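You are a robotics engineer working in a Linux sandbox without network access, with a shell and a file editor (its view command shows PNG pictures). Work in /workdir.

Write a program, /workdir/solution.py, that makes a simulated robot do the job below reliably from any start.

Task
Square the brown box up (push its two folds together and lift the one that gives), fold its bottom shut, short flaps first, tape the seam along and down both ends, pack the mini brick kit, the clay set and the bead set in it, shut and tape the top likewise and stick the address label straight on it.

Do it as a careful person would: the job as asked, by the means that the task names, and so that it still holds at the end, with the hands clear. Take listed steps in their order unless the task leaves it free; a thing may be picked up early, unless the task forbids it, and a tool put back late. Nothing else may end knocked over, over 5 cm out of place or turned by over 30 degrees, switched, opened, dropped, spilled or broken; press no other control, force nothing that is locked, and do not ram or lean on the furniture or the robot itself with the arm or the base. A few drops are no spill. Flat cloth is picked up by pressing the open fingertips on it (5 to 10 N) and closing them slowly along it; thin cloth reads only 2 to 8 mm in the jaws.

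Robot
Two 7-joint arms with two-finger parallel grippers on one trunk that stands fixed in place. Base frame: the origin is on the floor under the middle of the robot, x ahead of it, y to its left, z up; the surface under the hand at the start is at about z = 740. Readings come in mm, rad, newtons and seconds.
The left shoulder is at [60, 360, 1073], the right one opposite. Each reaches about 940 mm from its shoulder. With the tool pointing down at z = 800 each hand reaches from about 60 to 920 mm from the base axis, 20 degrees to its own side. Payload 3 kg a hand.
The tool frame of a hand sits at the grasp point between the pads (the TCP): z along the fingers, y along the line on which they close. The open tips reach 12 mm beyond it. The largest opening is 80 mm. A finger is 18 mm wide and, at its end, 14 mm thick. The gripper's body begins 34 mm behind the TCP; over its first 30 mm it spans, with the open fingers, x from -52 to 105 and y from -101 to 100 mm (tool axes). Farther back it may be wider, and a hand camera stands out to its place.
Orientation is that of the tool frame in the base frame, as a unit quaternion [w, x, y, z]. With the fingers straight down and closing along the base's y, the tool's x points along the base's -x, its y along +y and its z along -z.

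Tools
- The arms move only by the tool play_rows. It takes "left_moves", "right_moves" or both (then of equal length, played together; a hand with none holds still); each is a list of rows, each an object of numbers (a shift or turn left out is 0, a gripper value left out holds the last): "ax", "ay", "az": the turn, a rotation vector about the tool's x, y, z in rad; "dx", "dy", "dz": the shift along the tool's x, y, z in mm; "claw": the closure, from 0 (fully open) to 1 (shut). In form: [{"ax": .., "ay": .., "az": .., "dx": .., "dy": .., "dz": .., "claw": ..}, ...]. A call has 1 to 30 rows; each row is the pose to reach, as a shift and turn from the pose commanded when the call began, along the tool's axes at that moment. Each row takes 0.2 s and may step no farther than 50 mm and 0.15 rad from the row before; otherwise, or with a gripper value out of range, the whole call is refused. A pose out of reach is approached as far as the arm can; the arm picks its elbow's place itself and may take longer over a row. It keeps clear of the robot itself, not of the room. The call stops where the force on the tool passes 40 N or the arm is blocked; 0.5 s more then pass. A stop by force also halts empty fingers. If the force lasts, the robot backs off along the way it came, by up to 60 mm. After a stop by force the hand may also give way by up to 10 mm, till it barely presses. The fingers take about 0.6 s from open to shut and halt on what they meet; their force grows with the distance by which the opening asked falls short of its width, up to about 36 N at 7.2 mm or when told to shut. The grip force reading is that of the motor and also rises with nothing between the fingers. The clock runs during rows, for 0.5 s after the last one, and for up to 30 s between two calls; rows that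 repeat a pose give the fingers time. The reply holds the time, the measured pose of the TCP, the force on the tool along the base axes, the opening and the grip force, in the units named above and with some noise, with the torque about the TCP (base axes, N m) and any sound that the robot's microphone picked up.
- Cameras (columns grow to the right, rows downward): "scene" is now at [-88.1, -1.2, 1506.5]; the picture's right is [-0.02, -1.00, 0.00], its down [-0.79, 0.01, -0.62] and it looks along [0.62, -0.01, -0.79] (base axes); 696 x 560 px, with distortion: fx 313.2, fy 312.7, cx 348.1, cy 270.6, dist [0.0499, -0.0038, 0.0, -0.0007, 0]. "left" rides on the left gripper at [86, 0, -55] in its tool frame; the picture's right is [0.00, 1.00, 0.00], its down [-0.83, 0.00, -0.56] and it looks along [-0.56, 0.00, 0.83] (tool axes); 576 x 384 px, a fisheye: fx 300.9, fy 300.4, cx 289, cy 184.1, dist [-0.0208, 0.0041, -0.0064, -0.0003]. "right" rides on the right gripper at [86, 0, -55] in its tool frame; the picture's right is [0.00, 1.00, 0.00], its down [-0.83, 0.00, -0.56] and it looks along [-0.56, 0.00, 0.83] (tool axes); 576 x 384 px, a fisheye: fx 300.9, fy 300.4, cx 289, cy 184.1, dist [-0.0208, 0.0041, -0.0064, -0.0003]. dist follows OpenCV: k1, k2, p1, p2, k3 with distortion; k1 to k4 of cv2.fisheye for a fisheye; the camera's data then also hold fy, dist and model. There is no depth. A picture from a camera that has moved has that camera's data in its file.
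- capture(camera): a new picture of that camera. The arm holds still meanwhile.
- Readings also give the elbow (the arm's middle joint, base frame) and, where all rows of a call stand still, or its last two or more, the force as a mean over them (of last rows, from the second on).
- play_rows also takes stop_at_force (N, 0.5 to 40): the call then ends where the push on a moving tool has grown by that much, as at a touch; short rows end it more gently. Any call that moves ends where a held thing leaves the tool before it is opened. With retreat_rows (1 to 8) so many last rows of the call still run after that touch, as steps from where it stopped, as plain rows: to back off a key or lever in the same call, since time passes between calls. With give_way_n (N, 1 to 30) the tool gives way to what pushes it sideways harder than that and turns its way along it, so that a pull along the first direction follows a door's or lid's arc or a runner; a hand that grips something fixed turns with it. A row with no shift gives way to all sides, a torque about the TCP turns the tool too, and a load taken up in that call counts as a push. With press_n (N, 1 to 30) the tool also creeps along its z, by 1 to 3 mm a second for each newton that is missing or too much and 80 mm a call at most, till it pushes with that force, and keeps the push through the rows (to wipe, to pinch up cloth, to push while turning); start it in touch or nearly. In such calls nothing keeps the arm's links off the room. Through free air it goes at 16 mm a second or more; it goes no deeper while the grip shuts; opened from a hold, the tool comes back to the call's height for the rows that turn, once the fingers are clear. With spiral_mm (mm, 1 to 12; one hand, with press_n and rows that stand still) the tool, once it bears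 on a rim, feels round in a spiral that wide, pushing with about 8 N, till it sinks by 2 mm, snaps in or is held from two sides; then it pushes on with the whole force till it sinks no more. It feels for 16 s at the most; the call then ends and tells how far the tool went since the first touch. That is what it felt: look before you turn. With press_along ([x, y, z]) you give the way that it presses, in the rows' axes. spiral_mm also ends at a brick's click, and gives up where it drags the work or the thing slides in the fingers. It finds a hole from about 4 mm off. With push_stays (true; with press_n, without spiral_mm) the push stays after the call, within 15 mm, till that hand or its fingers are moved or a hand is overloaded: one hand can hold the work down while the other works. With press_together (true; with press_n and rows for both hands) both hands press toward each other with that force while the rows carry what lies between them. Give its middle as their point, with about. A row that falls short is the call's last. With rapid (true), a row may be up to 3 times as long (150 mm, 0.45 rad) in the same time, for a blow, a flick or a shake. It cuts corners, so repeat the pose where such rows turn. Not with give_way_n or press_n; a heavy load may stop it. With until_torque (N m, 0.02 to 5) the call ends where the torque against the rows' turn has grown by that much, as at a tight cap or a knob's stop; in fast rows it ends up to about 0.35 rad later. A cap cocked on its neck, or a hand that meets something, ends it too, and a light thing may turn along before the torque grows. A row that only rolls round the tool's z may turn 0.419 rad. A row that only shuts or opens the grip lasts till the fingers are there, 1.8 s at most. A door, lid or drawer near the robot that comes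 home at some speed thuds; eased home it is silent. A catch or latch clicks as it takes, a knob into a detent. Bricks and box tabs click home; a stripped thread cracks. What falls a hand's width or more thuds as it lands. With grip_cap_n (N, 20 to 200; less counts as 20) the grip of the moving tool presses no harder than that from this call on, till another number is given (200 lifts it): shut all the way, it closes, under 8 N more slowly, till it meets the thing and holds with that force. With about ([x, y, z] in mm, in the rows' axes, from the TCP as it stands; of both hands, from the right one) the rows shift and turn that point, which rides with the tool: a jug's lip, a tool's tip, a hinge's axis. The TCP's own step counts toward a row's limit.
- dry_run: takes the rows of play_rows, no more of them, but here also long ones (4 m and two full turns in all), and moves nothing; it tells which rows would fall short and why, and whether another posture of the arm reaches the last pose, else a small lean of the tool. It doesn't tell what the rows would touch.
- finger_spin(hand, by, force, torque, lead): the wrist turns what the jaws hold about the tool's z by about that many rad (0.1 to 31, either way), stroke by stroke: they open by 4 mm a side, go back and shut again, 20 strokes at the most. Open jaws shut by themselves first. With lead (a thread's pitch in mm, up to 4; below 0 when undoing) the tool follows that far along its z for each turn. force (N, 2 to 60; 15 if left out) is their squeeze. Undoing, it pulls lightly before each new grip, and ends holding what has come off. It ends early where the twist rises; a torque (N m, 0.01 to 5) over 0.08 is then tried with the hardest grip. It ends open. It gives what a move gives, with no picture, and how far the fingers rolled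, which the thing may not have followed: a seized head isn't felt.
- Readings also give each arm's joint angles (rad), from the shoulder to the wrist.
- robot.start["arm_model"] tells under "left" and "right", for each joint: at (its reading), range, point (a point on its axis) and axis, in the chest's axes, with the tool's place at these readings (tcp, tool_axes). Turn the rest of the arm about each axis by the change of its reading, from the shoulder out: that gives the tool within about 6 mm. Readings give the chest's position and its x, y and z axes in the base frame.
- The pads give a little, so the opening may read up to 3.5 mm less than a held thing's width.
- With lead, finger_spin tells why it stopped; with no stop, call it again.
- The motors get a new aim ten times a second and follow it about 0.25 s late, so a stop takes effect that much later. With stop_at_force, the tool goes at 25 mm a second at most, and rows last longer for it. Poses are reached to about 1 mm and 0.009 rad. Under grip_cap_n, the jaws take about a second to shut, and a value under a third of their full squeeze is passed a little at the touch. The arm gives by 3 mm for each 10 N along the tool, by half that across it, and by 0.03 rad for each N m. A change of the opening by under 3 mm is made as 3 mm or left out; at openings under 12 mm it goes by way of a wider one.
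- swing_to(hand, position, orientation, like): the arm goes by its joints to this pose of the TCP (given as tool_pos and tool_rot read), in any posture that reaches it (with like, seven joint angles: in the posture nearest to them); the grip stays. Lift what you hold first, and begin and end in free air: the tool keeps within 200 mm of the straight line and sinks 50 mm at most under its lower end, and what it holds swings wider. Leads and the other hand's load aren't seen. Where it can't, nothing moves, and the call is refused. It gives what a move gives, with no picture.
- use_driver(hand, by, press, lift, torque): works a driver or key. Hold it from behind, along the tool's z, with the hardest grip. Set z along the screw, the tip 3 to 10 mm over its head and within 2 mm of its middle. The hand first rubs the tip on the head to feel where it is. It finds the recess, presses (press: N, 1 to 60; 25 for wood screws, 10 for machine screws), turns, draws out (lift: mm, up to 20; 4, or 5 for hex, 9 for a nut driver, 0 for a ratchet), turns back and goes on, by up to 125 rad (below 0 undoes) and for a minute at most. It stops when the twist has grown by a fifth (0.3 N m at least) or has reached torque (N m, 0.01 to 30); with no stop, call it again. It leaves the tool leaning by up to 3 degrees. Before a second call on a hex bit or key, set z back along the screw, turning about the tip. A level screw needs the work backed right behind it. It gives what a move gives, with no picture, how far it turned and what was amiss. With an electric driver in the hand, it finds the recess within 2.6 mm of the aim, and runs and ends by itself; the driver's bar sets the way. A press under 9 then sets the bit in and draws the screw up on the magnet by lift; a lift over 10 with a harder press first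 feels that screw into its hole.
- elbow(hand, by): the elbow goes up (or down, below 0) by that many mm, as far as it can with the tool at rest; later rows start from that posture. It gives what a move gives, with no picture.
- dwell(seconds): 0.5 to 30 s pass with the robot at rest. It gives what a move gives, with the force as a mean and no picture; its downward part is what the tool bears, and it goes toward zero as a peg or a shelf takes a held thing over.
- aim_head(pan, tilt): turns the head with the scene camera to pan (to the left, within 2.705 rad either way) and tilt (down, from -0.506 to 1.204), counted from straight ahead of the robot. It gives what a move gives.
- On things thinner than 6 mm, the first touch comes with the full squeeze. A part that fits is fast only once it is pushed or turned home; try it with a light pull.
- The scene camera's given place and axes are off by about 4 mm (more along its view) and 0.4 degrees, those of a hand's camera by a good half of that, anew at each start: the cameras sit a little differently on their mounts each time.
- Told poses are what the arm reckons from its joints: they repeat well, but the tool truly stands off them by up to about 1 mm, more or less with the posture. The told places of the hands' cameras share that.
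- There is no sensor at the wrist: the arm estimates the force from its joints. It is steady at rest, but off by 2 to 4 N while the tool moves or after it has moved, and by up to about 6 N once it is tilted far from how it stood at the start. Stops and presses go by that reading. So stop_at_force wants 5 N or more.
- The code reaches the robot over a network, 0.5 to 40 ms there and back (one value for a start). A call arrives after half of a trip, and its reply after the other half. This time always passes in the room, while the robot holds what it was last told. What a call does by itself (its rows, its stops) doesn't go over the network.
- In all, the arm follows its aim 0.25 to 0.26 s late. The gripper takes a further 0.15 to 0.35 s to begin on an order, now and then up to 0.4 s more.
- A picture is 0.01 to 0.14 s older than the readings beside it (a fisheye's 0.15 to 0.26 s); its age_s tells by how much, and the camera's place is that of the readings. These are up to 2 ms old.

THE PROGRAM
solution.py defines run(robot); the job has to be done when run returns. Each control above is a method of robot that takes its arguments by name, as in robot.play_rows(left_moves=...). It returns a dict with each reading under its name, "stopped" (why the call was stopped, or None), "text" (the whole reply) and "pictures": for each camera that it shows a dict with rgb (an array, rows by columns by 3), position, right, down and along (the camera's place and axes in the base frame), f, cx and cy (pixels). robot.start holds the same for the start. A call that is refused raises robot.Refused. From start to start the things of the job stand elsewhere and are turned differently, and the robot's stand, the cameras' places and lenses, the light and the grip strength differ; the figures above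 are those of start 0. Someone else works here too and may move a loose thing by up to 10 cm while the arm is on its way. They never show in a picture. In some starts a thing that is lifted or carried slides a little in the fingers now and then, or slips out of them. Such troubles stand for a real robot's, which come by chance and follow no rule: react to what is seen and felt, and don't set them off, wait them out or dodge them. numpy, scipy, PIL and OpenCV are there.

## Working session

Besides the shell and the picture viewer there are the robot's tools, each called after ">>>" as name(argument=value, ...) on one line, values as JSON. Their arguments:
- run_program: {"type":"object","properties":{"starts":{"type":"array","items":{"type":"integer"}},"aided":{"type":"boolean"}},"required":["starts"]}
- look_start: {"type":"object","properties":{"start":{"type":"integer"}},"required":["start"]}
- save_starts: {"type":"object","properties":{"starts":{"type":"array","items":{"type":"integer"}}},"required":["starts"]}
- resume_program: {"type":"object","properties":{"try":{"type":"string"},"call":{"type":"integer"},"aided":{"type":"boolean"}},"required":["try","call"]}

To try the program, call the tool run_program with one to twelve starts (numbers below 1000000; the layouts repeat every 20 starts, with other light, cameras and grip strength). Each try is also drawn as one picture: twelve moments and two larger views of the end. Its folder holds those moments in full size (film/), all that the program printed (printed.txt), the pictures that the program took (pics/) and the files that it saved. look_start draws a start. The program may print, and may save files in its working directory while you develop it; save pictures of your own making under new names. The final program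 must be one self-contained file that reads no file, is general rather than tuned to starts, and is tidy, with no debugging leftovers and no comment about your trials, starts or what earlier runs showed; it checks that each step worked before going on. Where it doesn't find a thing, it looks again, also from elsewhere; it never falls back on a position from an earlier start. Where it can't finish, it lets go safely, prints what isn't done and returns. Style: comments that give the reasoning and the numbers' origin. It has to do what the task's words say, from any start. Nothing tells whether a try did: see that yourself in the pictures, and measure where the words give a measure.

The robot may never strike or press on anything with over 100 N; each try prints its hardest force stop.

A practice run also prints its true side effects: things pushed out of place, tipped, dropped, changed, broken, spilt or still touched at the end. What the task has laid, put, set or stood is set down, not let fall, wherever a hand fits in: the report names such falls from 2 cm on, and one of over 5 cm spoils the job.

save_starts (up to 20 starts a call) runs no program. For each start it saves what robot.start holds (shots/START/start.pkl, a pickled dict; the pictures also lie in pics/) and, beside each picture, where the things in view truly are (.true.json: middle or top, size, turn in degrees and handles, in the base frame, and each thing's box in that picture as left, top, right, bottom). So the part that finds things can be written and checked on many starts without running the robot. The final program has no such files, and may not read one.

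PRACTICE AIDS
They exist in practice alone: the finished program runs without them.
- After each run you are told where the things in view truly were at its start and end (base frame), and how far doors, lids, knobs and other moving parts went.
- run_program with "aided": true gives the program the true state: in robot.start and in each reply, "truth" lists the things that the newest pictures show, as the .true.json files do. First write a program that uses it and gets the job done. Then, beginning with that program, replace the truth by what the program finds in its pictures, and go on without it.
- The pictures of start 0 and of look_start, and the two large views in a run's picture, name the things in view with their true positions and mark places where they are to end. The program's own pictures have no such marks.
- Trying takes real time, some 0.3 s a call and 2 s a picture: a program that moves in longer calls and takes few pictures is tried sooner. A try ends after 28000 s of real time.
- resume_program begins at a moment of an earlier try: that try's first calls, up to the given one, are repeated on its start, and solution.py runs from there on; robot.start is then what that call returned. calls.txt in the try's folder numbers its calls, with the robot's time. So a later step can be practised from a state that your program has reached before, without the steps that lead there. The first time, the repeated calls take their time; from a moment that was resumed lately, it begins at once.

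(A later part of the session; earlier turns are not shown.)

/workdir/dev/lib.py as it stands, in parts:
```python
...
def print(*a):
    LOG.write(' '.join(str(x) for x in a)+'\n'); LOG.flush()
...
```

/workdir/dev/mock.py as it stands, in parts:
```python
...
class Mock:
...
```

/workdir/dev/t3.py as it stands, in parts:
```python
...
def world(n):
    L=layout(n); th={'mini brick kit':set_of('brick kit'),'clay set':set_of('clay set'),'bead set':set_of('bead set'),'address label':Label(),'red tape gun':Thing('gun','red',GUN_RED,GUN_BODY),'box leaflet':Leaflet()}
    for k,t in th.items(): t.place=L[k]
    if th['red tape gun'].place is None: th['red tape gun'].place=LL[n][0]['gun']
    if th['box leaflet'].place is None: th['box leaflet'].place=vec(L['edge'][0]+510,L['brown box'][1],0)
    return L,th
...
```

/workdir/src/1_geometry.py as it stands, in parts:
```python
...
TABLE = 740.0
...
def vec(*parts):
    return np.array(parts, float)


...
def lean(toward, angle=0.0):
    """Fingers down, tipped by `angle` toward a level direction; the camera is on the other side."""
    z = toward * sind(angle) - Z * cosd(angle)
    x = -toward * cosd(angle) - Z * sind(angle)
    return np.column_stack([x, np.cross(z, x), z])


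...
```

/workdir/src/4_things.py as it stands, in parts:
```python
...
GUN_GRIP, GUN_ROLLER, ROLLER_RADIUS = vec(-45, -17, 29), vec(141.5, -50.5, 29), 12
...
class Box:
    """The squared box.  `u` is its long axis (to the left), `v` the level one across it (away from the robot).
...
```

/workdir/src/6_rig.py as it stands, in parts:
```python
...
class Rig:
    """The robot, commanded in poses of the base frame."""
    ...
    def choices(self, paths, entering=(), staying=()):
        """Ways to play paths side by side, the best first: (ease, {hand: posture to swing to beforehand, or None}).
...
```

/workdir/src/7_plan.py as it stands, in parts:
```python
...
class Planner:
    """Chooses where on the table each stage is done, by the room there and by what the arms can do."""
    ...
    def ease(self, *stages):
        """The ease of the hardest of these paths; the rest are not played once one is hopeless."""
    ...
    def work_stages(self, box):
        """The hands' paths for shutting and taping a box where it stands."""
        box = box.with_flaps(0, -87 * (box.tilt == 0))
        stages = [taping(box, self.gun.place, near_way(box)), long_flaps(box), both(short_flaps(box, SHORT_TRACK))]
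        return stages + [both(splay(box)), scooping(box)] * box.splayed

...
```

```bash
kill -- -$(cat /tmp/bash_jobs.1000/5d2c5c0907cd/pid); cd /workdir/dev; cat > r3.py <<'E'
exec(open('/workdir/dev/t3.py').read().split("if __name__")[0])
def best(rig,h,path):
    return round(max((e for e,_ in rig.choices({h:path})),default=-1),2)
for n in (7,9,4,15):
  L,th=world(n); rig=Rig(Mock(n)); T=list(th.values()); P=Planner(rig,(vec(L['edge'][0],0,TABLE),X),T[4],T[3:],T[:3]); print(n,'gun',T[4].place,'edge',L['edge'][0])
  for tilt in (0,17.5):
    GUN_GRASP=(GUN_GRIP,lean(X,tilt))
    for pl in ((430,-150,68),(470,-180,68),(500,-200,80)):
      o=f'  {tilt} {pl}'
      for t in (180,0):
        st=P.work_stages(Box(pl,t)); tp=st[0]; k=len(tp['right'])
        o+=f" | all {[round(float(P.ease(s)),2) for s in st]} L {best(rig,'left',tp['left'])} R {best(rig,'right',tp['right'])} take {best(rig,'right',tp['right'][k-14:k-11])} run {best(rig,'right',tp['right'][-11:])}"
      print(o)
E
OMP_NUM_THREADS=1 python r3.py
```

```text
7 gun [ 479.6 -589.    11.1] edge 270.0
  0 (430, -150, 68) | all [0.12, 0.18, 0.22] L 0.12 R 0.24 take 0.44 run 0.49 | all [0.02, 0.15, 0.15, 0.43, 0.46] L 0.02 R 0.43 take 0.44 run 0.41
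  0 (470, -180, 68) | all [0.15, 0.18, 0.32] L 0.17 R 0.23 take 0.44 run 0.27 | all [0.01, 0.11, 0.26, 0.4, 0.42] L 0.01 R 0.42 take 0.44 run 0.38
  0 (500, -200, 80) | all [-0.79, 0.18, 0.32] L 0.16 R 0.03 take 0.44 run -0.14 | all [-0.38, -0.29, 0.32, 0.17, 0.39] L 0.13 R 0.24 take 0.44 run 0.1
  17.5 (430, -150, 68) | all [0.01, 0.18, 0.22] L 0.12 R 0.24 take 0.33 run 0.41 | all [0.02, 0.15, 0.15, 0.43, 0.46] L 0.02 R 0.24 take 0.33 run 0.5
  17.5 (470, -180, 68) | all [-0.03, 0.18, 0.32] L 0.17 R 0.22 take 0.33 run 0.24 | all [0.01, 0.11, 0.26, 0.4, 0.42] L 0.01 R 0.23 take 0.33 run 0.37
  17.5 (500, -200, 80) | all [-0.84, 0.18, 0.32] L 0.16 R -0.27 take 0.33 run -0.44 | all [-0.28, -0.29, 0.32, 0.17, 0.39] L 0.13 R 0.1 take 0.33 run 0.21
9 gun [ 501.  -483.7  359.9] edge 274.0
  0 (430, -150, 68) | all [-0.01, 0.18, 0.22] L 0.12 R 0.19 take 0.45 run 0.49 | all [0.0, 0.15, 0.15, 0.43, 0.46] L 0.02 R 0.28 take 0.45 run 0.41
  0 (470, -180, 68) | all [-0.01, 0.18, 0.32] L 0.17 R 0.18 take 0.45 run 0.28 | all [-0.15, 0.11, 0.26, 0.4, 0.42] L 0.01 R 0.23 take 0.45 run 0.38
  0 (500, -200, 80) | all [-0.79, 0.18, 0.32] L 0.16 R 0.01 take 0.45 run -0.13 | all [-0.49, -0.29, 0.32, 0.17, 0.39] L 0.13 R 0.09 take 0.45 run 0.1
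  17.5 (430, -150, 68) | all [-0.36, 0.18, 0.22] L 0.12 R 0.34 take 0.34 run 0.41 | all [0.01, 0.15, 0.15, 0.43, 0.46] L 0.02 R 0.34 take 0.34 run 0.5
  17.5 (470, -180, 68) | all [-0.28, 0.18, 0.32] L 0.17 R 0.23 take 0.34 run 0.25 | all [-0.28, 0.11, 0.26, 0.4, 0.42] L 0.01 R 0.28 take 0.34 run 0.37
  17.5 (500, -200, 80) | all [-1.08, 0.18, 0.32] L 0.16 R -0.38 take 0.34 run -0.56 | all [-0.38, -0.29, 0.32, 0.17, 0.39] L 0.13 R 0.14 take 0.34 run 0.22
4 gun [ 679. -551.   14.] edge 374.0
  0 (430, -150, 68) | all [0.12, 0.18, 0.22] L 0.12 R 0.33 take 0.45 run 0.49 | all [0.02, 0.15, 0.15, 0.43, 0.46] L 0.02 R 0.36 take 0.45 run 0.41
  0 (470, -180, 68) | all [0.06, 0.18, 0.32] L 0.17 R 0.06 take 0.45 run 0.27 | all [0.01, 0.11, 0.26, 0.4, 0.42] L 0.01 R 0.34 take 0.45 run 0.38
  0 (500, -200, 80) | all [-0.76, 0.18, 0.32] L 0.16 R -0.3 take 0.45 run -0.14 | all [-0.45, -0.29, 0.32, 0.17, 0.39] L 0.13 R 0.23 take 0.45 run 0.1
  17.5 (430, -150, 68) | all [0.12, 0.18, 0.22] L 0.12 R 0.37 take 0.37 run 0.41 | all [0.02, 0.15, 0.15, 0.43, 0.46] L 0.02 R 0.37 take 0.37 run 0.5
  17.5 (470, -180, 68) | all [0.15, 0.18, 0.32] L 0.17 R 0.21 take 0.37 run 0.24 | all [0.01, 0.11, 0.26, 0.4, 0.42] L 0.01 R 0.36 take 0.37 run 0.37
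  17.5 (500, -200, 80) | all [-0.54, 0.18, 0.32] L 0.16 R -0.29 take 0.37 run -0.44 | all [-0.19, -0.29, 0.32, 0.17, 0.39] L 0.13 R 0.15 take 0.37 run 0.21
15 gun [ 429. -496.   10.] edge 218.0
  0 (430, -150, 68) | all [-0.06, 0.18, 0.22] L 0.12 R 0.26 take 0.33 run 0.49 | all [0.0, 0.15, 0.15, 0.43, 0.46] L 0.02 R 0.21 take 0.33 run 0.41
  0 (470, -180, 68) | all [-0.06, 0.18, 0.32] L 0.17 R 0.0 take 0.33 run 0.28 | all [-0.07, 0.11, 0.26, 0.4, 0.42] L 0.01 R 0.18 take 0.33 run 0.38
  0 (500, -200, 80) | all [-1.69, 0.18, 0.32] L 0.16 R -1.69 take 0.33 run -0.13 | all [-0.48, -0.29, 0.32, 0.17, 0.39] L 0.13 R -0.06 take 0.33 run 0.1
  17.5 (430, -150, 68) | all [-0.46, 0.18, 0.22] L 0.12 R 0.16 take 0.2 run 0.41 | all [-0.18, 0.15, 0.15, 0.43, 0.46] L 0.02 R 0.11 take 0.2 run 0.5
  17.5 (470, -180, 68) | all [-0.71, 0.18, 0.32] L 0.17 R 0.16 take 0.2 run 0.24 | all [-0.29, 0.11, 0.26, 0.4, 0.42] L 0.01 R 0.11 take 0.2 run 0.37
  17.5 (500, -200, 80) | all [-1.19, 0.18, 0.32] L 0.16 R -1.19 take 0.2 run -0.57 | all [-0.57, -0.29, 0.32, 0.17, 0.39] L 0.13 R 0.02 take 0.2 run 0.22
```

```bash
cd /workdir; wc -l src/*; cat src/1_geometry.py src/2_arms.py
```

```text
   117 src/1_geometry.py
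   109 src/2_arms.py
   176 src/3_vision.py
   251 src/4_things.py
   309 src/5_paths.py
   227 src/6_rig.py
   145 src/7_plan.py
   647 src/8_job.py
  1981 total
"""Square, close, tape, pack and label a cardboard box with two arms.

Lengths are mm, angles degrees (joints rad), forces N, all in the base frame.  A pose is a pair
(position, rotation matrix).  A place is (x, y, yaw) on the table.
"""
import contextlib
import itertools
import math

import cv2
import numpy as np
from scipy.spatial.distance import cdist
from scipy.spatial.transform import Rotation

X, Y, Z = np.eye(3)
HANDS = ("left", "right")
TABLE = 740.0


class Trouble(Exception):
    """A step did not work and cannot be mended."""


# ---------------------------------------------------------------------------------- geometry
def vec(*parts):
    return np.array(parts, float)


def norm(v):
    return float(np.linalg.norm(v))


def unit(v):
    return np.asarray(v, float) / norm(v)


def cosd(angle):
    return math.cos(math.radians(angle))


def sind(angle):
    return math.sin(math.radians(angle))


def wrap(angle, period=360):
    return (angle + period / 2) % period - period / 2


def heading(yaw):
    return vec(cosd(yaw), sind(yaw), 0)


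def yaw_of(v):
    return math.degrees(math.atan2(v[1], v[0]))


def turn(axis, angle):
    return Rotation.from_rotvec(unit(axis) * math.radians(angle)).as_matrix()


def rotvec(R):
    return Rotation.from_matrix(R).as_rotvec()


def lean(toward, angle=0.0):
    """Fingers down, tipped by `angle` toward a level direction; the camera is on the other side."""
    z = toward * sind(angle) - Z * cosd(angle)
    x = -toward * cosd(angle) - Z * sind(angle)
    return np.column_stack([x, np.cross(z, x), z])


def put(point, R, spot):
    """The pose with orientation R in which `spot` (tool axes) is at `point`."""
    return point - R @ spot, R


def blend(a, b, share):
    return (a[0] + (b[0] - a[0]) * share,
            a[1] @ Rotation.from_rotvec(rotvec(a[1].T @ b[1]) * share).as_matrix())


def subdivide(paths, shift, swing):
    """Cuts the hands' paths into the same number of steps of at most `shift` mm and `swing` rad."""
    out = {hand: [path[0]] for hand, path in paths.items()}
    for ends in zip(*(zip(path, path[1:]) for path in paths.values())):
        n = max(1, math.ceil(max(max(norm(b[0] - a[0]) / shift, norm(rotvec(a[1].T @ b[1])) / swing)
                                 for a, b in ends) - 1e-6))
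        for hand, (a, b) in zip(paths, ends):
            out[hand] += [blend(a, b, (k + 1) / n) for k in range(n)]
    return out


def raised(pose, height):
    return vec(pose[0][0], pose[0][1], max(pose[0][2], height)), pose[1]


def shifted(pose, shift):
    return pose[0] + shift, pose[1]


def brick(xs, ys, zs):
    """The corners of an axis-parallel block."""
    return np.array(list(itertools.product(xs, ys, zs)), float)


def drum(x, y, radius, zs):
    """Corners that stand for an upright cylinder."""
    return np.array([(x + radius * cosd(a), y + radius * sind(a), z)
                     for a in range(0, 360, 15) for z in zs])


def placed(parts, place):
    """Parts given about a point on the table, moved to `place`."""
    R = turn(Z, place[2])
    return [part @ R.T + (place[0], place[1], TABLE) for part in parts]


# ---------------------------------------------------------------------------------- the arms
# Balls (x, y, z, radius; tool axes) that wrap the gripper's body, camera and wrist.
HAND_BALLS = np.array([(0, 70, -70, 38), (0, -70, -70, 38), (0, 0, -70, 46), (90, 0, -65, 22),
                       (0, 0, -125, 55), (0, 0, -175, 58), (0, 0, -235, 55)], float)


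class Arm:
    """One arm's kinematics, for many postures at once.

    The robot follows rows with the least joint motion, so where a path takes the joints depends on
    the posture it starts from.  Playing the path here first shows which postures stay off the limits.
    """

    def __init__(self, start, hand):
        model = start["arm_model"][hand]
        chest, origin = np.array(start["chest axes"]).T, np.array(start["chest position"])
        self.zero = np.array(model["at"])
        self.low, self.high = np.array(model["range"]).T
        self.points = np.array(model["point"]) @ chest.T + origin
        self.axes = np.array([unit(a) for a in model["axis"]]) @ chest.T
        self.tcp = chest @ model["tcp"] + origin
        self.tool = Rotation.from_matrix(chest @ np.array(model["tool_axes"]).T).as_matrix()
        self.cross = np.array([np.cross(np.eye(3), a) for a in self.axes])

    def forward(self, q):
        """TCP, tool axes, joint points and joint axes of the postures q."""
        angle = (q - self.zero)[..., None, None]
        turns = np.eye(3) + np.sin(angle) * self.cross + (1 - np.cos(angle)) * (self.cross @ self.cross)
        R = turns[:, 0]
        points, axes = [np.broadcast_to(self.points[0], (len(q), 3))], [R @ self.axes[0]]
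        for j in range(1, 7):
            points.append(points[-1] + R @ (self.points[j] - self.points[j - 1]))
            axes.append(R @ self.axes[j])
            R = R @ turns[:, j]
        tcp = points[-1] + R @ (self.tcp - self.points[6])
        return tcp, R @ self.tool, np.stack(points, 1), np.stack(axes, 1)

    def approach(self, q, pose, damping=1e-4):
        """One least-motion step toward a pose; also the miss (m or rad) before that step."""
        tcp, R, points, axes = self.forward(q)
        miss = np.c_[(pose[0] - tcp) / 1000, rotvec(pose[1] @ R.transpose(0, 2, 1))]
        jacobian_t = np.concatenate([np.cross(axes, tcp[:, None] - points) / 1000, axes], 2)
        gram = jacobian_t.transpose(0, 2, 1) @ jacobian_t + damping * np.eye(6)
        step = (jacobian_t @ np.linalg.solve(gram, miss[..., None]))[..., 0]
        step *= np.minimum(1, 0.5 / (np.abs(step).max(1, keepdims=True) + 1e-9))
        return np.clip(q + step, self.low, self.high), np.abs(miss).max(1)

    def postures(self, pose, tries=90):
        """A spread of the postures that reach a pose."""
        q = self.low + (self.high - self.low) * np.random.default_rng(0).uniform(0.1, 0.9, (tries, 7))
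        for k in range(28):
            q, miss = self.approach(q, pose, 1e-2 if k < 18 else 1e-5)
        return q[miss < 1e-3]

    def follow(self, q, poses):
        """Plays a path of short steps from the postures q.  Gives each one's ease and its postures along the way.

        Ease is the least distance (rad) to a joint limit; it is cut where joints race (near a
        singularity), where the elbow hangs low over the table and where the path is not reached.
        """
        ease, trail = np.full(len(q), 0.5), []
        for pose in poses:
            before = q
            for _ in range(2):
                q, miss = self.approach(q, pose)
            room = np.minimum(q - self.low, self.high - q)
            room[:, 3] = np.minimum(room[:, 3], q[:, 3] - 0.4)  # the arm is straight at 0.47
            room[:, 5] = np.minimum(room[:, 5], q[:, 5] / 2 - 0.1)  # past a straight wrist the posture is not foreseeable
            ease = np.minimum.reduce([ease, room.min(1), 0.75 - 1.5 * np.abs(q - before).max(1),
                                      1 - 50 * miss, (self.forward(q)[2][:, 3, 2] - 1000) / 200])
            trail.append(q)
        return ease, np.array(trail)

    def balls(self, q):
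        """Centres (one row of them for each posture) and radii of balls that wrap the arm."""
        tcp, R, points, axes = self.forward(q)
        shoulder, elbow, wrist = points[:, 1], points[:, 3], points[:, 5]
        back = axes[:, 4] * np.sign(((elbow - wrist) * axes[:, 4]).sum(1, keepdims=True))
        links = [shoulder - Z * 110, shoulder - Z * 220, wrist + back * 300, wrist + back * 210]
        links += [shoulder + (points[:, 2] - shoulder) * share for share in (0.35, 0.7)]
        for side in (1, -1):  # the joints' housings stand out along their axes
            links += [shoulder + side * 60 * axes[:, 1], elbow + side * 58 * axes[:, 3],
                      wrist + side * 35 * axes[:, 5], wrist + back * 105 + side * 35 * axes[:, 5]]
        hand = tcp[:, None] + np.einsum("nij,kj->nki", R, HAND_BALLS[:, :3])
        return np.concatenate([np.stack(links, 1), hand], 1), np.r_[[63] * len(links), HAND_BALLS[:, 3]]


def gaps(left, right):
    """The least distance between the arms for each pair of postures; centres are by (step, posture, ball)."""
    least = np.inf
    for a, b in zip(left[0], right[0]):
        spans = cdist(a.reshape(-1, 3), b.reshape(-1, 3)).reshape(*a.shape[:2], *b.shape[:2])
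        least = np.minimum(least, (spans - left[1][:, None, None] - right[1]).min((1, 3)))
    return least


def hand_points(opening):
    """Points (tool axes) that cover the fingers, the gripper's body, its camera and the wrist."""
    inner = opening / 2
    ring = np.array([(cosd(a), sind(a), 0) for a in range(0, 360, 30)])
    return np.vstack([
        brick((-9, 9), (-inner - 14, -inner, inner, inner + 14), (12, -5)),
        brick((-10, 10), (-inner - 25, inner + 25), (-25,)),
        brick((-25, 25), np.linspace(-101, 101, 7), (-37, -70, -105)),
        brick((-52,), (-16, 16), (-45, -85)),
        brick((50, 75, 105), (-12, 12), (-50, -80)),
        ring * 70 - Z * 130, ring * 62 - Z * 200, ring * 62 - Z * 270])
```

```bash
cd /workdir; cat src/5_paths.py src/6_rig.py
```

```text
# ---------------------------------------------------------------------------------- the paths
# Each function gives poses, most of them for both hands as {hand: [pose, ...]}.  The planner checks
# the very poses that are played later.
TOE, HEEL = vec(-9, 0, 12), vec(9, 0, 12)  # the fingertips' edges away from the camera and on its side
SIDES = {"left": 1, "right": -1}           # the left hand takes the box's +u end and its near side
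HOME = {"left": (vec(490, 120, 1120), lean(X, -20)), "right": (vec(500, -440, 1120), lean(X, -20))}


def both(poses):
    """From a list of {hand: pose} to {hand: list of poses}."""
    return {hand: [pose[hand] for pose in poses] for hand in poses[0]}


def alone(hand, path):
    """Paths for one hand at work and the other 300 mm or more to its side."""
    other = HANDS[1 - HANDS.index(hand)]
    outward = SIDES[other] * Y
    crowding = max((p - HOME[other][0]) @ outward for p, _ in path) + 300
    return {hand: path, other: [shifted(HOME[other], outward * max(crowding, 0))] * len(path)}


def vantage(place, hand):
    """A hand beside a place, from where its camera looks down on it."""
    x = min(place[0] + 55, 540)
    return vec(x, place[1] + SIDES[hand] * 240, 1130), lean(X, (place[0] + 55 - x) / 6 - 20)


def folds(place, angle=FLAT_ANGLE, squeeze=0.0, height=0.0):
    """Fingers at the two folds of the flat box at `place`, as it opens to a parallelogram of `angle`.

    A push on a board's outer corner holds the box shut, one on the crease opens it.  So the left
    fingers lean forward and put their edge on the crease, 3.5 mm over the table, and the right ones
    lean back, off the lower corner.  The right fold rises straight up and the left one is pushed under
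    it, so that the hands and the box keep to the patch of table that the flat box covered.  Meanwhile
    it is held just off the table, on which it would wedge.  From 80 degrees on, the left wall leans on that
    gripper's body instead of its fingers, so that the box is past upright (about 103 degrees) at `angle` 90.
    """
    u = heading(place[2])
    height += np.interp(angle, (7, 14, 45, 80), (0, 4, 4, 0))
    left = vec(place[0], place[1], TABLE + height) + u * (FLAT_LONG - min(170 * (1 - cosd(angle)), 130) - squeeze / 2)
    tip = float(np.interp(angle, (35, 70), (8, 28)))  # keeps the gripper's body off the rising wall
    back, below = (float(np.interp(angle, (10, 45, 90), values)) for values in ((10, 0, 0), (7, 7, 12)))
    span = 240 + 170 * cosd(angle) + 2 * BOARD * sind(angle) + 10 * sind(back) - squeeze
    return {"left": put(left + Z * (0.7 + 18 * sind(tip)), lean(-u, tip), TOE),
            "right": put(left - u * span + Z * (BOARD + 170 * sind(angle) - below), lean(u, -back), TOE)}


def on_flat(place, height):
    """Both hands' fingertips over the flat box's walls, to slide it by."""
    u = heading(place[2])
    return {hand: put(vec(place[0], place[1], TABLE + 10 + height) + s * u * 110, lean(-s * u), 12 * Z)
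            for hand, s in SIDES.items()}


def opening_up(place):
    """The hands' whole way from over the flat box till it is square."""
    return both([folds(place, squeeze=-16, height=height) for height in (110, 0)] + [folds(place, angle) for angle in range(15, 91, 15)])


def opened(place):
    """Where `folds` leaves the box."""
    centre = vec(place[0], place[1], 0) + heading(place[2]) * (FLAT_LONG - 130 - HALF_LONG)
    return Box((centre[0], centre[1], place[2]), 90)


def overfold(box, sunk=0.0):
    """The right hand's body rides on the top wall and shears the lying box over to 135 degrees.

    It begins `sunk` mm lower than the top of the square box, as the walls already lean.
    """
    foot = vec(box.place[0], box.place[1], TABLE) - box.u * (HALF_LONG - BOARD)
    heights = np.interp(range(0, 41, 5), (0, 25, 40), (139 - sunk, 135, 126))
    return [(foot + box.u * (2.5 * tip - 13) + Z * up, lean(box.u, -tip)) for tip, up in zip(range(0, 41, 5), heights)]


class Carry:
    """The box between the fingertips of both hands, on its way from one place and tilt to another.

    The hands lean in by 43 degrees, the least that keeps their bodies off the end walls, and roll with
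    the box about its long axis.  `spot` is the point of the end wall that they hold (across, along the
    tube): as high as it can be at both ends of the way, which keeps the hands above the other things.
    """

    SPOTS = {(90, 180): (-35, -15), (180, 90): (-35, -15), (90, 0): (-45, 26)}
    CLAW = 0.62
    LIFT = TABLE + 255  # turning, the flaps' corners sweep a circle of 163 mm, which has to pass over the feeder

    def __init__(self, box, goal, roll):
        self.box, self.goal, self.roll = box, goal, roll
        self.spot = self.SPOTS[box.tilt, goal.tilt]

    def hands(self, share, gap, rise=0.0, height=None):
        """Both hands when that share of the way is done, `gap` off the walls."""
        centre = self.box.centre + (self.goal.centre - self.box.centre) * share
        centre[2] = (centre[2] if height is None else height) + rise
        u = heading(self.box.place[2] + (self.goal.place[2] - self.box.place[2]) * share)
        tilt = (self.goal.tilt - self.box.tilt) * share
        point = centre + turn(u, self.box.tilt + tilt) @ (np.cross(u, Z) * self.spot[0] + Z * self.spot[1])
        return {hand: put(point + s * u * (HALF_LONG + gap), turn(u, self.roll + tilt) @ lean(-s * u, 43), TOE)
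                for hand, s in SIDES.items()}

    def arrive(self):
        return [self.hands(0, 45, 110), self.hands(0, 16, 25), self.hands(0, 8)]

    def travel(self, gap):
        return [self.hands(share, gap, height=self.LIFT) for share in np.linspace(0, 1, 7)] + [self.hands(1, gap, 12)]

    def leave(self):
        return [self.hands(1, 12), self.hands(1, 18, 25), self.hands(1, 45, 110)]

    def whole(self):
        return both(self.arrive() + self.travel(0) + self.leave())


def pinch_flap(box, hand, end, height=0.0):
    """A hand astride the upper edge of its own long flap of the upright box, the camera toward one end."""
    return (box.centre - SIDES[hand] * box.v * (HALF_WIDE - BOARD / 2) + Z * (LONG_HINGE + FLAP - 10 + height),
            lean(end * box.u))


def on_flap(angle, radius, thickness=BOARD / 2):
    """(inward, up) from a flap's crease to a point on its outer face, when it is folded in by `angle`."""
    return radius * sind(angle) - thickness * cosd(angle), radius * cosd(angle) + thickness * sind(angle)


def short_flaps(box, track):
    """Open hands, upright, whose inner fingers follow a track (inward, up) from the short flaps' creases."""
    crease = box.centre + Z * SHORT_HINGE
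    return [{hand: put(crease + s * box.u * (HALF_LONG - BOARD / 2 - inward) + Z * up, lean(box.v), vec(0, -s * 54, 12))
             for hand, s in SIDES.items()} for inward, up in track]


def far_flap(box, track):
    """The right hand, whose fingertips follow a track (inward, up) from the far long flap's crease.

    It leans away more and more, which leaves the left hand room to come down on the seam.
    """
    crease = box.centre + Z * LONG_HINGE + box.v * (HALF_WIDE - BOARD / 2) - box.u * 55
    return [put(crease - box.v * inward + Z * up, lean(-box.v, np.interp(inward, (-30, 30), (30, 42))), TOE)
            for inward, up in track]


# Fingertips go round with a flap instead of sliding on it: rubber on card grips too well to slide under load.
SHORT_TRACK = [(-20, 125), (-9, 55), (8, 54), (22, 46), (33, 30), (37, 12), (37, 0), (35, -12)]
DEEP_TRACK = [(33, -24), (30, -30), (26, -33), (22, -35)]  # on to 170 degrees: a crease gives back 42 % of its fold
LONG_TRACK = [(-45, 115), (-9, 58), (10, 56), (28, 45), (42, 25), (46, 9)]
# A splayed flap is taken from below: the fingertips come in so low that they miss its edge, then rise under it.
SCOOP_TRACK = [(-110, 110), (-102, -24), (-73, -24)] + [on_flap(angle, radius) for angle, radius in (
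    (-92, 73), (-74, 73), (-56, 73), (-38, 72), (-20, 68), (-2, 62))] + LONG_TRACK[2:]


def splay(box):
    """Both hands bend the long flaps outward from inside, and then rise off them.

    They begin leaning, which keeps the wrists apart, and end upright, which keeps the cameras off the flaps.
    """
    track = [(-60, 170, 16), (14, 115, 16), (10, 48, 16)]
    track += [(*on_flap(-angle, 46, -2), max(0, 16 - angle / 3)) for angle in (10, 30, 50, 70, 90, 110, 130, 145)]
    crease = box.centre + Z * LONG_HINGE
    return [{hand: put(crease - s * box.v * (HALF_WIDE - BOARD / 2 - inward) + Z * up, lean(s * box.v, tip), HEEL)
             for hand, s in SIDES.items()} for inward, up, tip in track + [(-34, -24, 0), (-40, -5, 0), (-40, 60, 0)]]


def over_short_flaps(box, height):
    """The open left hand with a finger on the end of each short flap, leaning away from the far side."""
    return put(box.centre + Z * (SHORT_HINGE + height) - box.v * 42, lean(box.v, 20), TOE)


def near_flap(box, angle, press=0.0):
    """The open left hand with one finger on the near long flap and one past its edge, as the flap stands at `angle`.

    When the flap is down, the second finger lies on the far flap, so one hand holds both.  The hand
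    leans to the near side by 38 degrees, under the right arm that will reach across for the taping.
    """
    crease = box.centre + Z * (LONG_HINGE - press) - box.v * (HALF_WIDE - BOARD / 2) - box.u * 52
    across, normal = box.v * sind(angle) + Z * cosd(angle), Z * sind(angle) - box.v * cosd(angle)
    y = box.u * cosd(20) + across * sind(20)
    z = lean(box.v * cosd(20) - box.u * sind(20), 38)[:, 2]
    z = unit(z - y * (y @ z))
    x = np.cross(y, z)
    radius = np.interp(angle, (-108, -30, 0, 45, 90), (96, 86, 80, 84, 93))  # the first finger stays 12 mm inside the edge
    return put(crease + across * radius + normal * (BOARD / 2 + 9 * abs(x @ normal)), np.column_stack([x, y, z]), 12 * Z)


def near_way(box):
    """The left hand's way to the near flap, standing or splayed, and round with it till it is nearly down."""
    if not box.splayed:
        poses = [near_flap(box, angle) for angle in (-8, 12, 34, 52, 52, 64, 75, 85)]
        return [shifted(poses[0], Z * 50 - box.v * 25)] + poses
    poses = [near_flap(box, angle) for angle in (-108, *range(-90, 76, 15), 85)]
    return [shifted(poses[0], Z * 135 - box.v * 35), shifted(poses[0], -box.v * 30)] + poses


def long_flaps(box):
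    """The right hand folds the far flap and holds it while the left one brings the near flap down.

    The empty box would slide away from one hand, so standing flaps are begun together.
    """
    right = far_flap(box, SCOOP_TRACK if box.splayed else LONG_TRACK)
    left = near_way(box)[:1] * len(right) * box.splayed + near_way(box)
    return {"left": left, "right": right + right[-1:] * (len(left) - len(right))}


def scooping(box):
    """The right hand scoops up the splayed far flap, while the left one holds the short flaps down."""
    right = far_flap(box, SCOOP_TRACK[:1] + SCOOP_TRACK)
    return {"left": [over_short_flaps(box, 55)] + [over_short_flaps(box, 0)] * (len(right) - 1), "right": right}


def beside_seam(box, height):
    """The left hand on the near flap, clear of the 60 mm wide gun that runs along the seam."""
    return put(box.top - box.v * 58 + box.u * 10 + Z * height, lean(box.v, 45), HEEL)


# The gun's weight can turn it in the fingers till its handle lies under the camera, 18.5 degrees from
# square.  So it is taken with the hand already leaning that way.
GUN_GRASP = (GUN_GRIP, lean(X, 17.5))
LEG = 49  # the tape goes this far down each end: nearly half-way, where the other side's tape ends


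def gun_pose(box, along, up, pitch):
    """The hand that holds the gun with its roller's axis `along` the seam (from the middle) and `up` from the top.

    The gun runs from the +u end to the -u end.  `pitch` is the angle between its handle and that way.
    """
    x, y = box.u * cosd(pitch) - Z * sind(pitch), box.u * sind(pitch) + Z * cosd(pitch)
    R = np.column_stack([x, y, np.cross(x, y)])
    return box.top - box.u * along + Z * up + R @ (GUN_GRASP[0] - GUN_ROLLER), R @ GUN_GRASP[1]


def grasp_at(place, grasp):
    """A pose given in a thing's axes, when that thing lies at `place`."""
    R = turn(Z, place[2])
    return vec(place[0], place[1], TABLE) + R @ grasp[0], R @ grasp[1]


def set_grasps(thing):
    """A set is held across its middle by its top 11 mm, with the camera toward one end or the other."""
    return [(Z * (thing.shape[0][:, 2].max() + 1), lean(end * X)) for end in (1, -1)]


def into_box(box, name, end, height):
    """The hand that holds a set `height` over the place where it lets go.

    The gripper's body is wider than the box, so the two big sets are lowered till it meets the rim.
    They go side by side, with the hand rolled by 7 degrees so that the body's inner end dips into the
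    box.  The small one goes across on top, between the ends of the short flaps, with the body inside.
    """
    if name == "bead set":
        return vec(*box.place[:2], TABLE + 82 + height), lean(end * box.v)
    side = -1 if name == "brick kit" else 1
    return box.top + box.v * side * 28 + Z * (height - 42), turn(box.u, -7 * side) @ lean(end * box.u)


def taping(box, gun, lead=()):
    """Both hands till the tape is cut, roughly.

    The left one follows `lead` and holds the flaps; the right one fetches the gun from its place and runs
    it up the first end, along the seam and down the other end, while the left one makes way.
    """
    take = grasp_at(gun, GUN_GRASP)
    run = [gun_pose(box, *stop) for stop in (
        (-185, 110, 90), (-165, -LEG, 92), (-135, -LEG, 92), (-135, 0, 90), (-96, 12, 68), (-96, 12, 68), (123, 12, 40),
        (135, -10, 25), (135, -LEG, 25), (145, -LEG, 55), (180, 80, 55))]
    right = [raised(take, 1100)] * (len(lead) + 1) + [take, raised(take, run[0][0][2])] + run
    return {"left": [*lead] + [near_flap(box, 90)] * 8 + [beside_seam(box, 0)] * 6, "right": right}


PINCH = 16  # mm of the label that go between the pads, of the 24 that stand out from the feeder


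def edge_on(tip, toward, pitch, side):
    """A hand with one finger over the other, its tip at `tip`, that points `pitch` below a level direction."""
    z, x = toward * cosd(pitch) - Z * sind(pitch), side * np.cross(Z, toward)
    return put(tip, np.column_stack([x, np.cross(z, x), z]), 12 * Z)


def peeling(place, side):
    """The hand's way to the label's free end, and off the feeder with it.

    It points 42 degrees down, which keeps its body off the table.  The fingertips come in from behind, rise as
    the label's end tips into the pads' plane (there they shut), and peel it up and toward its far end.
    """
    out = heading(place[2])
    tip = vec(place[0], place[1], TABLE + FEEDER_HEIGHT) + out * (LABEL_LENGTH / 2 - PINCH)
    return [edge_on(tip + out * back + Z * up, -out, 42, side) for back, up in (
        (40, 60), (40, 0), (0, 0), (-5, 17), (-10, 31), (-17, 48), (-25, 72), (-28, 120), (-28, 215))]


def label_middle(box):
    """The leaflet shows the label along the seam, in the middle of one flap."""
    return box.top - box.v * 43


def laying(box, hand, side):
    """The label hangs from the fingers till its far end touches, and is laid back from there.

    After the eighth pose the fingers open and slip off its end.  At 55 degrees the gripper's body just
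    passes the box's end.
    """
    back = SIDES[hand] * box.u
    return [edge_on(label_middle(box) + back * along + Z * up, -back, 55, side) for along, up in (
        (-20, 140), (-20, 100), (-18, 90), (-6, 82), (6, 70), (16, 56), (24, 42), (30, 27),
        (38, 23), (48, 22), (65, 24), (75, 60))]


def on_label(box, end, along, height):
    """Upright fingers, side by side across the label."""
    return put(label_middle(box) + box.u * along + Z * height, lean(end * box.u), 12 * Z)
# ---------------------------------------------------------------------------------- the robot
class Stopped(Trouble):
    """The robot ended a move early."""


class Rig:
    """The robot, commanded in poses of the base frame."""

    TRAVEL = 1130  # hands cross the table and change posture this high, 110 mm over the standing box

    def __init__(self, robot):
        self.robot, self.reply = robot, robot.start
        self.arms = {hand: Arm(robot.start, hand) for hand in HANDS}
        self.aim = {hand: self.pose(hand) for hand in HANDS}
        self.first = {hand: self.joints(hand)[0] for hand in HANDS}
        self.casts = {}   # each camera's picture of the table's grey
        self.shifts = {}  # corrections to the cameras' told places
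        self.sounds = ""

    def call(self, control, **arguments):
        self.reply = getattr(self.robot, control)(**arguments)
        self.sounds += "".join(line for line in self.reply["text"].splitlines() if line.startswith("heard"))
        return self.reply

    def pose(self, hand):
        w, x, y, z = self.reply[hand + "_tool_rot"]
        return np.array(self.reply[hand + "_tool_pos"]), Rotation.from_quat([x, y, z, w]).as_matrix()

    def joints(self, hand):
        return np.array([self.reply[hand + "_joint angles"]])

    def force(self, hand):
        return np.array(self.reply[hand + "_ft_force"])

    def opening(self, hand):
        return self.reply[hand + "_grip_width"]

    def rows(self, hand, poses, claw=None):
        """Poses as the robot takes them: shifts and turns from the hand's aim."""
        origin, axes = self.aim[hand]
        return [dict(zip(("dx", "dy", "dz", "ax", "ay", "az", "claw"),
                         map(float, [*axes.T @ (p - origin), *rotvec(axes.T @ R), *[claw] * (claw is not None)])))
                for p, R in poses]

    def move(self, paths, pace=45, claw=None, **options):
        """Plays {hand: [pose, ...]} at no more than `pace` mm a row (0.2 s).  `claw` may differ by hand."""
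        claws = claw if isinstance(claw, dict) else dict.fromkeys(HANDS, claw)
        steps = subdivide({hand: [self.aim[hand], *path] for hand, path in paths.items()}, pace, 0.14)
        for first in range(1, max(map(len, steps.values())), 30):
            batch = {hand: poses[first:first + 30] for hand, poses in steps.items()}
            reply = self.call("play_rows", **{hand + "_moves": self.rows(hand, poses, claws[hand])
                                              for hand, poses in batch.items()}, **options)
            self.aim.update({hand: poses[-1] for hand, poses in batch.items()})
            if reply["stopped"] or "out of reach" in reply["text"]:
                self.aim.update({hand: self.pose(hand) for hand in (HANDS if reply["stopped"] else batch)})
                raise Stopped(reply["stopped"] or "a pose was out of reach")

    def go(self, poses, pace=45, claw=None):
        self.move({hand: [pose] for hand, pose in poses.items()}, pace, claw)

    def grip(self, hand, claw, force=200):
        self.move({hand: [self.aim[hand]] * 2}, claw=claw, grip_cap_n=force)

    def feel(self, poses, push, goal, depths):
        """Goes to poses(depth), depth by depth, till push() has grown by `goal`.  Gives that depth, or None."""
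        before = push()
        for depth in depths:
            self.go(poses(depth))
            if push() - before >= goal:
                return depth
        return None

    # ------------------------------------------------------------------------------ postures
    def overhead(self, hand, pose, height=TRAVEL):
        """A pose raised to the travelling height, and drawn in where the arm could not reach it there."""
        position, R = raised(pose, height)
        reach = position - R[:, 2] * 250 - self.arms[hand].points[1]  # from the shoulder to the wrist, 740 mm at the most
        spare = math.sqrt(max(720 ** 2 - reach[2] ** 2, 0)) / norm(reach[:2])
        return position + vec(*reach[:2], 0) * min(spare - 1, 0), R

    def choices(self, paths, entering=(), staying=()):
        """Ways to play paths side by side, the best first: (ease, {hand: posture to swing to beforehand, or None}).

        A hand that is `entering` comes to its path from above, as it stands or after a swing.  One that
        is `staying` goes on from where it is.  Any other is taken to be free to choose its posture later.
        """
        steps = subdivide({hand: [self.aim[hand] if hand in staying else self.overhead(hand, path[0]), *path]
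                           for hand, path in paths.items()}, 40, 0.14)
        lead = subdivide({hand: [self.aim[hand], steps[hand][0]] for hand in entering}, 40, 0.14)
        count, waiting = max(map(len, steps.values())), max(map(len, lead.values()), default=0)
        eases, postures, balls = {}, {}, {}
        for hand, arm in self.arms.items():
            now = self.joints(hand)
            ease, starts, trail = vec(0.5), [None], np.tile(now, (count, 1, 1))
            if hand in staying:
                ease, trail = arm.follow(now, steps[hand])
            elif hand in entering:
                lead_ease, way = arm.follow(now, lead[hand])
                starts = np.vstack([way[-1], arm.postures(steps[hand][0])])
                ease, trail = arm.follow(starts, steps[hand])
                ease[0] = min(ease[0], lead_ease[0])
                # A swing takes time and is less foreseeable, so it has to be clearly better.
                ease[1:] -= np.clip(ease[1:], 0, 0.5) * (0.4 + 0.03 * np.abs(starts[1:] - now).sum(1))
                starts = [None, *starts[1:]]
            elif hand in paths:
                starts = arm.postures(steps[hand][0])
                if not len(starts):
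                    return []
                ease, trail = arm.follow(starts, steps[hand])
            trail = np.concatenate([np.tile(now, (waiting, len(ease), 1)), trail])
            if hand in entering:
                trail[:waiting, 0] = way[:, 0]
            centres, radii = arm.balls(trail[::2].reshape(-1, 7))
            centres = centres.reshape(-1, len(ease), len(radii), 3)
            if (entering or staying) and hand in paths.keys() - {*entering, *staying}:  # till then, it stands where it is
                centres = np.concatenate([centres, np.broadcast_to(arm.balls(now)[0], centres.shape)], 2)
                radii = np.tile(radii, 2)
            eases[hand], postures[hand], balls[hand] = ease, starts, (centres, radii)
        # The robot stops by itself where these balls come within 30 mm of each other.
        apart = (gaps(balls["left"], balls["right"]) - 30) / 100 if entering or staying or len(paths) == 2 else 0.5
        score = np.minimum(np.minimum.outer(eases["left"], eases["right"]), apart)
        score += 1e-3 * np.add.outer(eases["left"], eases["right"])
        order = np.dstack(np.unravel_index(np.argsort(-score, axis=None), score.shape))[0]
        return [(score[i, j], {"left": postures["left"][i], "right": postures["right"][j]}) for i, j in order]

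    def swing(self, hand, pose, posture):
        x, y, z, w = map(float, Rotation.from_matrix(pose[1]).as_quat())
        reply = self.call("swing_to", hand=hand, position=pose[0].tolist(), orientation=[w, x, y, z],
                          like=posture.tolist())
        self.aim[hand] = self.pose(hand) if reply["stopped"] else pose
        if reply["stopped"]:
            raise Stopped(reply["stopped"])

    def jams(self, hand, path):
        """Whether the robot itself foresees a joint at its end on a path, which the model here can miss."""
        for shift, swing in ((45, 0.15), (90, 0.3), (180, 0.6), (400, 1.2)):
            poses = subdivide({hand: [self.aim[hand], *path]}, shift, swing)[hand][1:]
            if len(poses) <= 30:
                break
        return "at its end" in self.robot.dry_run(**{hand + "_moves": self.rows(hand, poses[:30])})["text"]

    def enter(self, paths, claw=None, hands=HANDS, staying=()):
        """Brings the hands over the starts of their paths, in postures from which these can be played."""
        above = {hand: self.overhead(hand, paths[hand][0]) for hand in hands if hand in paths}
        self.rise(above)
        refused, jamming = [], []

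        def untried(hand, posture):
            failed = jamming if posture is None else jamming + refused
            return all(np.abs((self.joints(hand) if posture is None else posture) - q).max() > 0.3 for q in failed)

        for attempt in range(9):
            ease, postures = next((option for option in self.choices(paths, above, staying)
                                   if all(untried(hand, option[1][hand]) for hand in above)), (-1, {}))
            try:
                if attempt == 0 and ease < 0 or attempt == 4:
                    self.untangle(above)
                    refused = []
                elif ease > -0.15:
                    swings = [hand for hand in above if postures[hand] is not None]
                    if len(swings) < len(above):
                        self.go({hand: pose for hand, pose in above.items() if hand not in swings}, claw=claw)
                    for hand in swings:
                        refused.append(postures[hand])
                        self.swing(hand, above[hand], postures[hand])
                        refused.pop()
                    if swings and claw is not None:
                        self.go(above, claw=claw)
                    jammed = [self.joints(hand) for hand in above if len(paths[hand]) > 1 and self.jams(hand, paths[hand])]
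                    if not jammed or len(jamming) > 2:
                        return
                    jamming += jammed
            except (Stopped, self.robot.Refused):
                continue
        raise Trouble("the arms find no posture for the next step")

    def rise(self, hands):
        """Lifts the hands to the travelling height; less where the arms would jam, but clear of the standing box."""
        if all(self.aim[hand][0][2] > self.TRAVEL - 1 for hand in hands):
            return
        for height in (self.TRAVEL, 1080, 1040, 1000):
            paths = {hand: [raised(self.aim[hand], 950), self.overhead(hand, self.aim[hand], height)] for hand in hands}
            if self.choices(paths, staying=hands)[0][0] > 0:
                break
        try:
            self.move(paths)
        except Stopped:
            if min(self.aim[hand][0][2] for hand in hands) < 980:
                raise

    def untangle(self, hands):
        """Takes the hands out to their own sides, with the elbows up as the robot started.

        The robot refuses a swing for which it finds no way; from another place it mostly finds one.
        """
        self.rise(hands)
        for hand in hands:
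            side = vec(470, SIDES[hand] * 330 - 100, self.TRAVEL)
            for via in (side, side + (90, 0, 60), side + (0, SIDES[hand] * 150, 120), None):
                try:
                    self.swing(hand, (side, lean(X)), self.first[hand])
                    break
                except (Stopped, self.robot.Refused):
                    if via is not None:
                        with contextlib.suppress(Stopped):
                            self.go({hand: (via, self.aim[hand][1])})

    # ------------------------------------------------------------------------------ cameras
    def look(self, *cameras):
        """New views.  The robot's own parts are masked out of them."""
        views = []
        for camera in cameras:
            picture = self.robot.capture(camera=camera)["pictures"][camera]
            balls = [(vec(60, y, 780), 110) for y in (360, -360)]  # the arms' feet
            for hand, arm in self.arms.items():
                if hand != camera:
                    centres, radii = arm.balls(self.joints(hand))
                    balls += zip(centres[0], radii + 14)
                (tcp, R), half = self.pose(hand), self.opening(hand) / 2
                balls += [(tcp + R @ (0, side * (half + y), z), radius) for side in (1, -1)
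                          for y, z, radius in ((7, 4, 17), (13, -12, 19), (17, -27, 21))]
                balls += [(tcp + R @ (0, y, -63), 40) for y in range(-90, 91, 20)]
            views.append(View(picture, balls, self.casts.get(camera), self.shifts.get(camera, 0.0)))
            self.casts.setdefault(camera, views[-1].grey)
        return views
```

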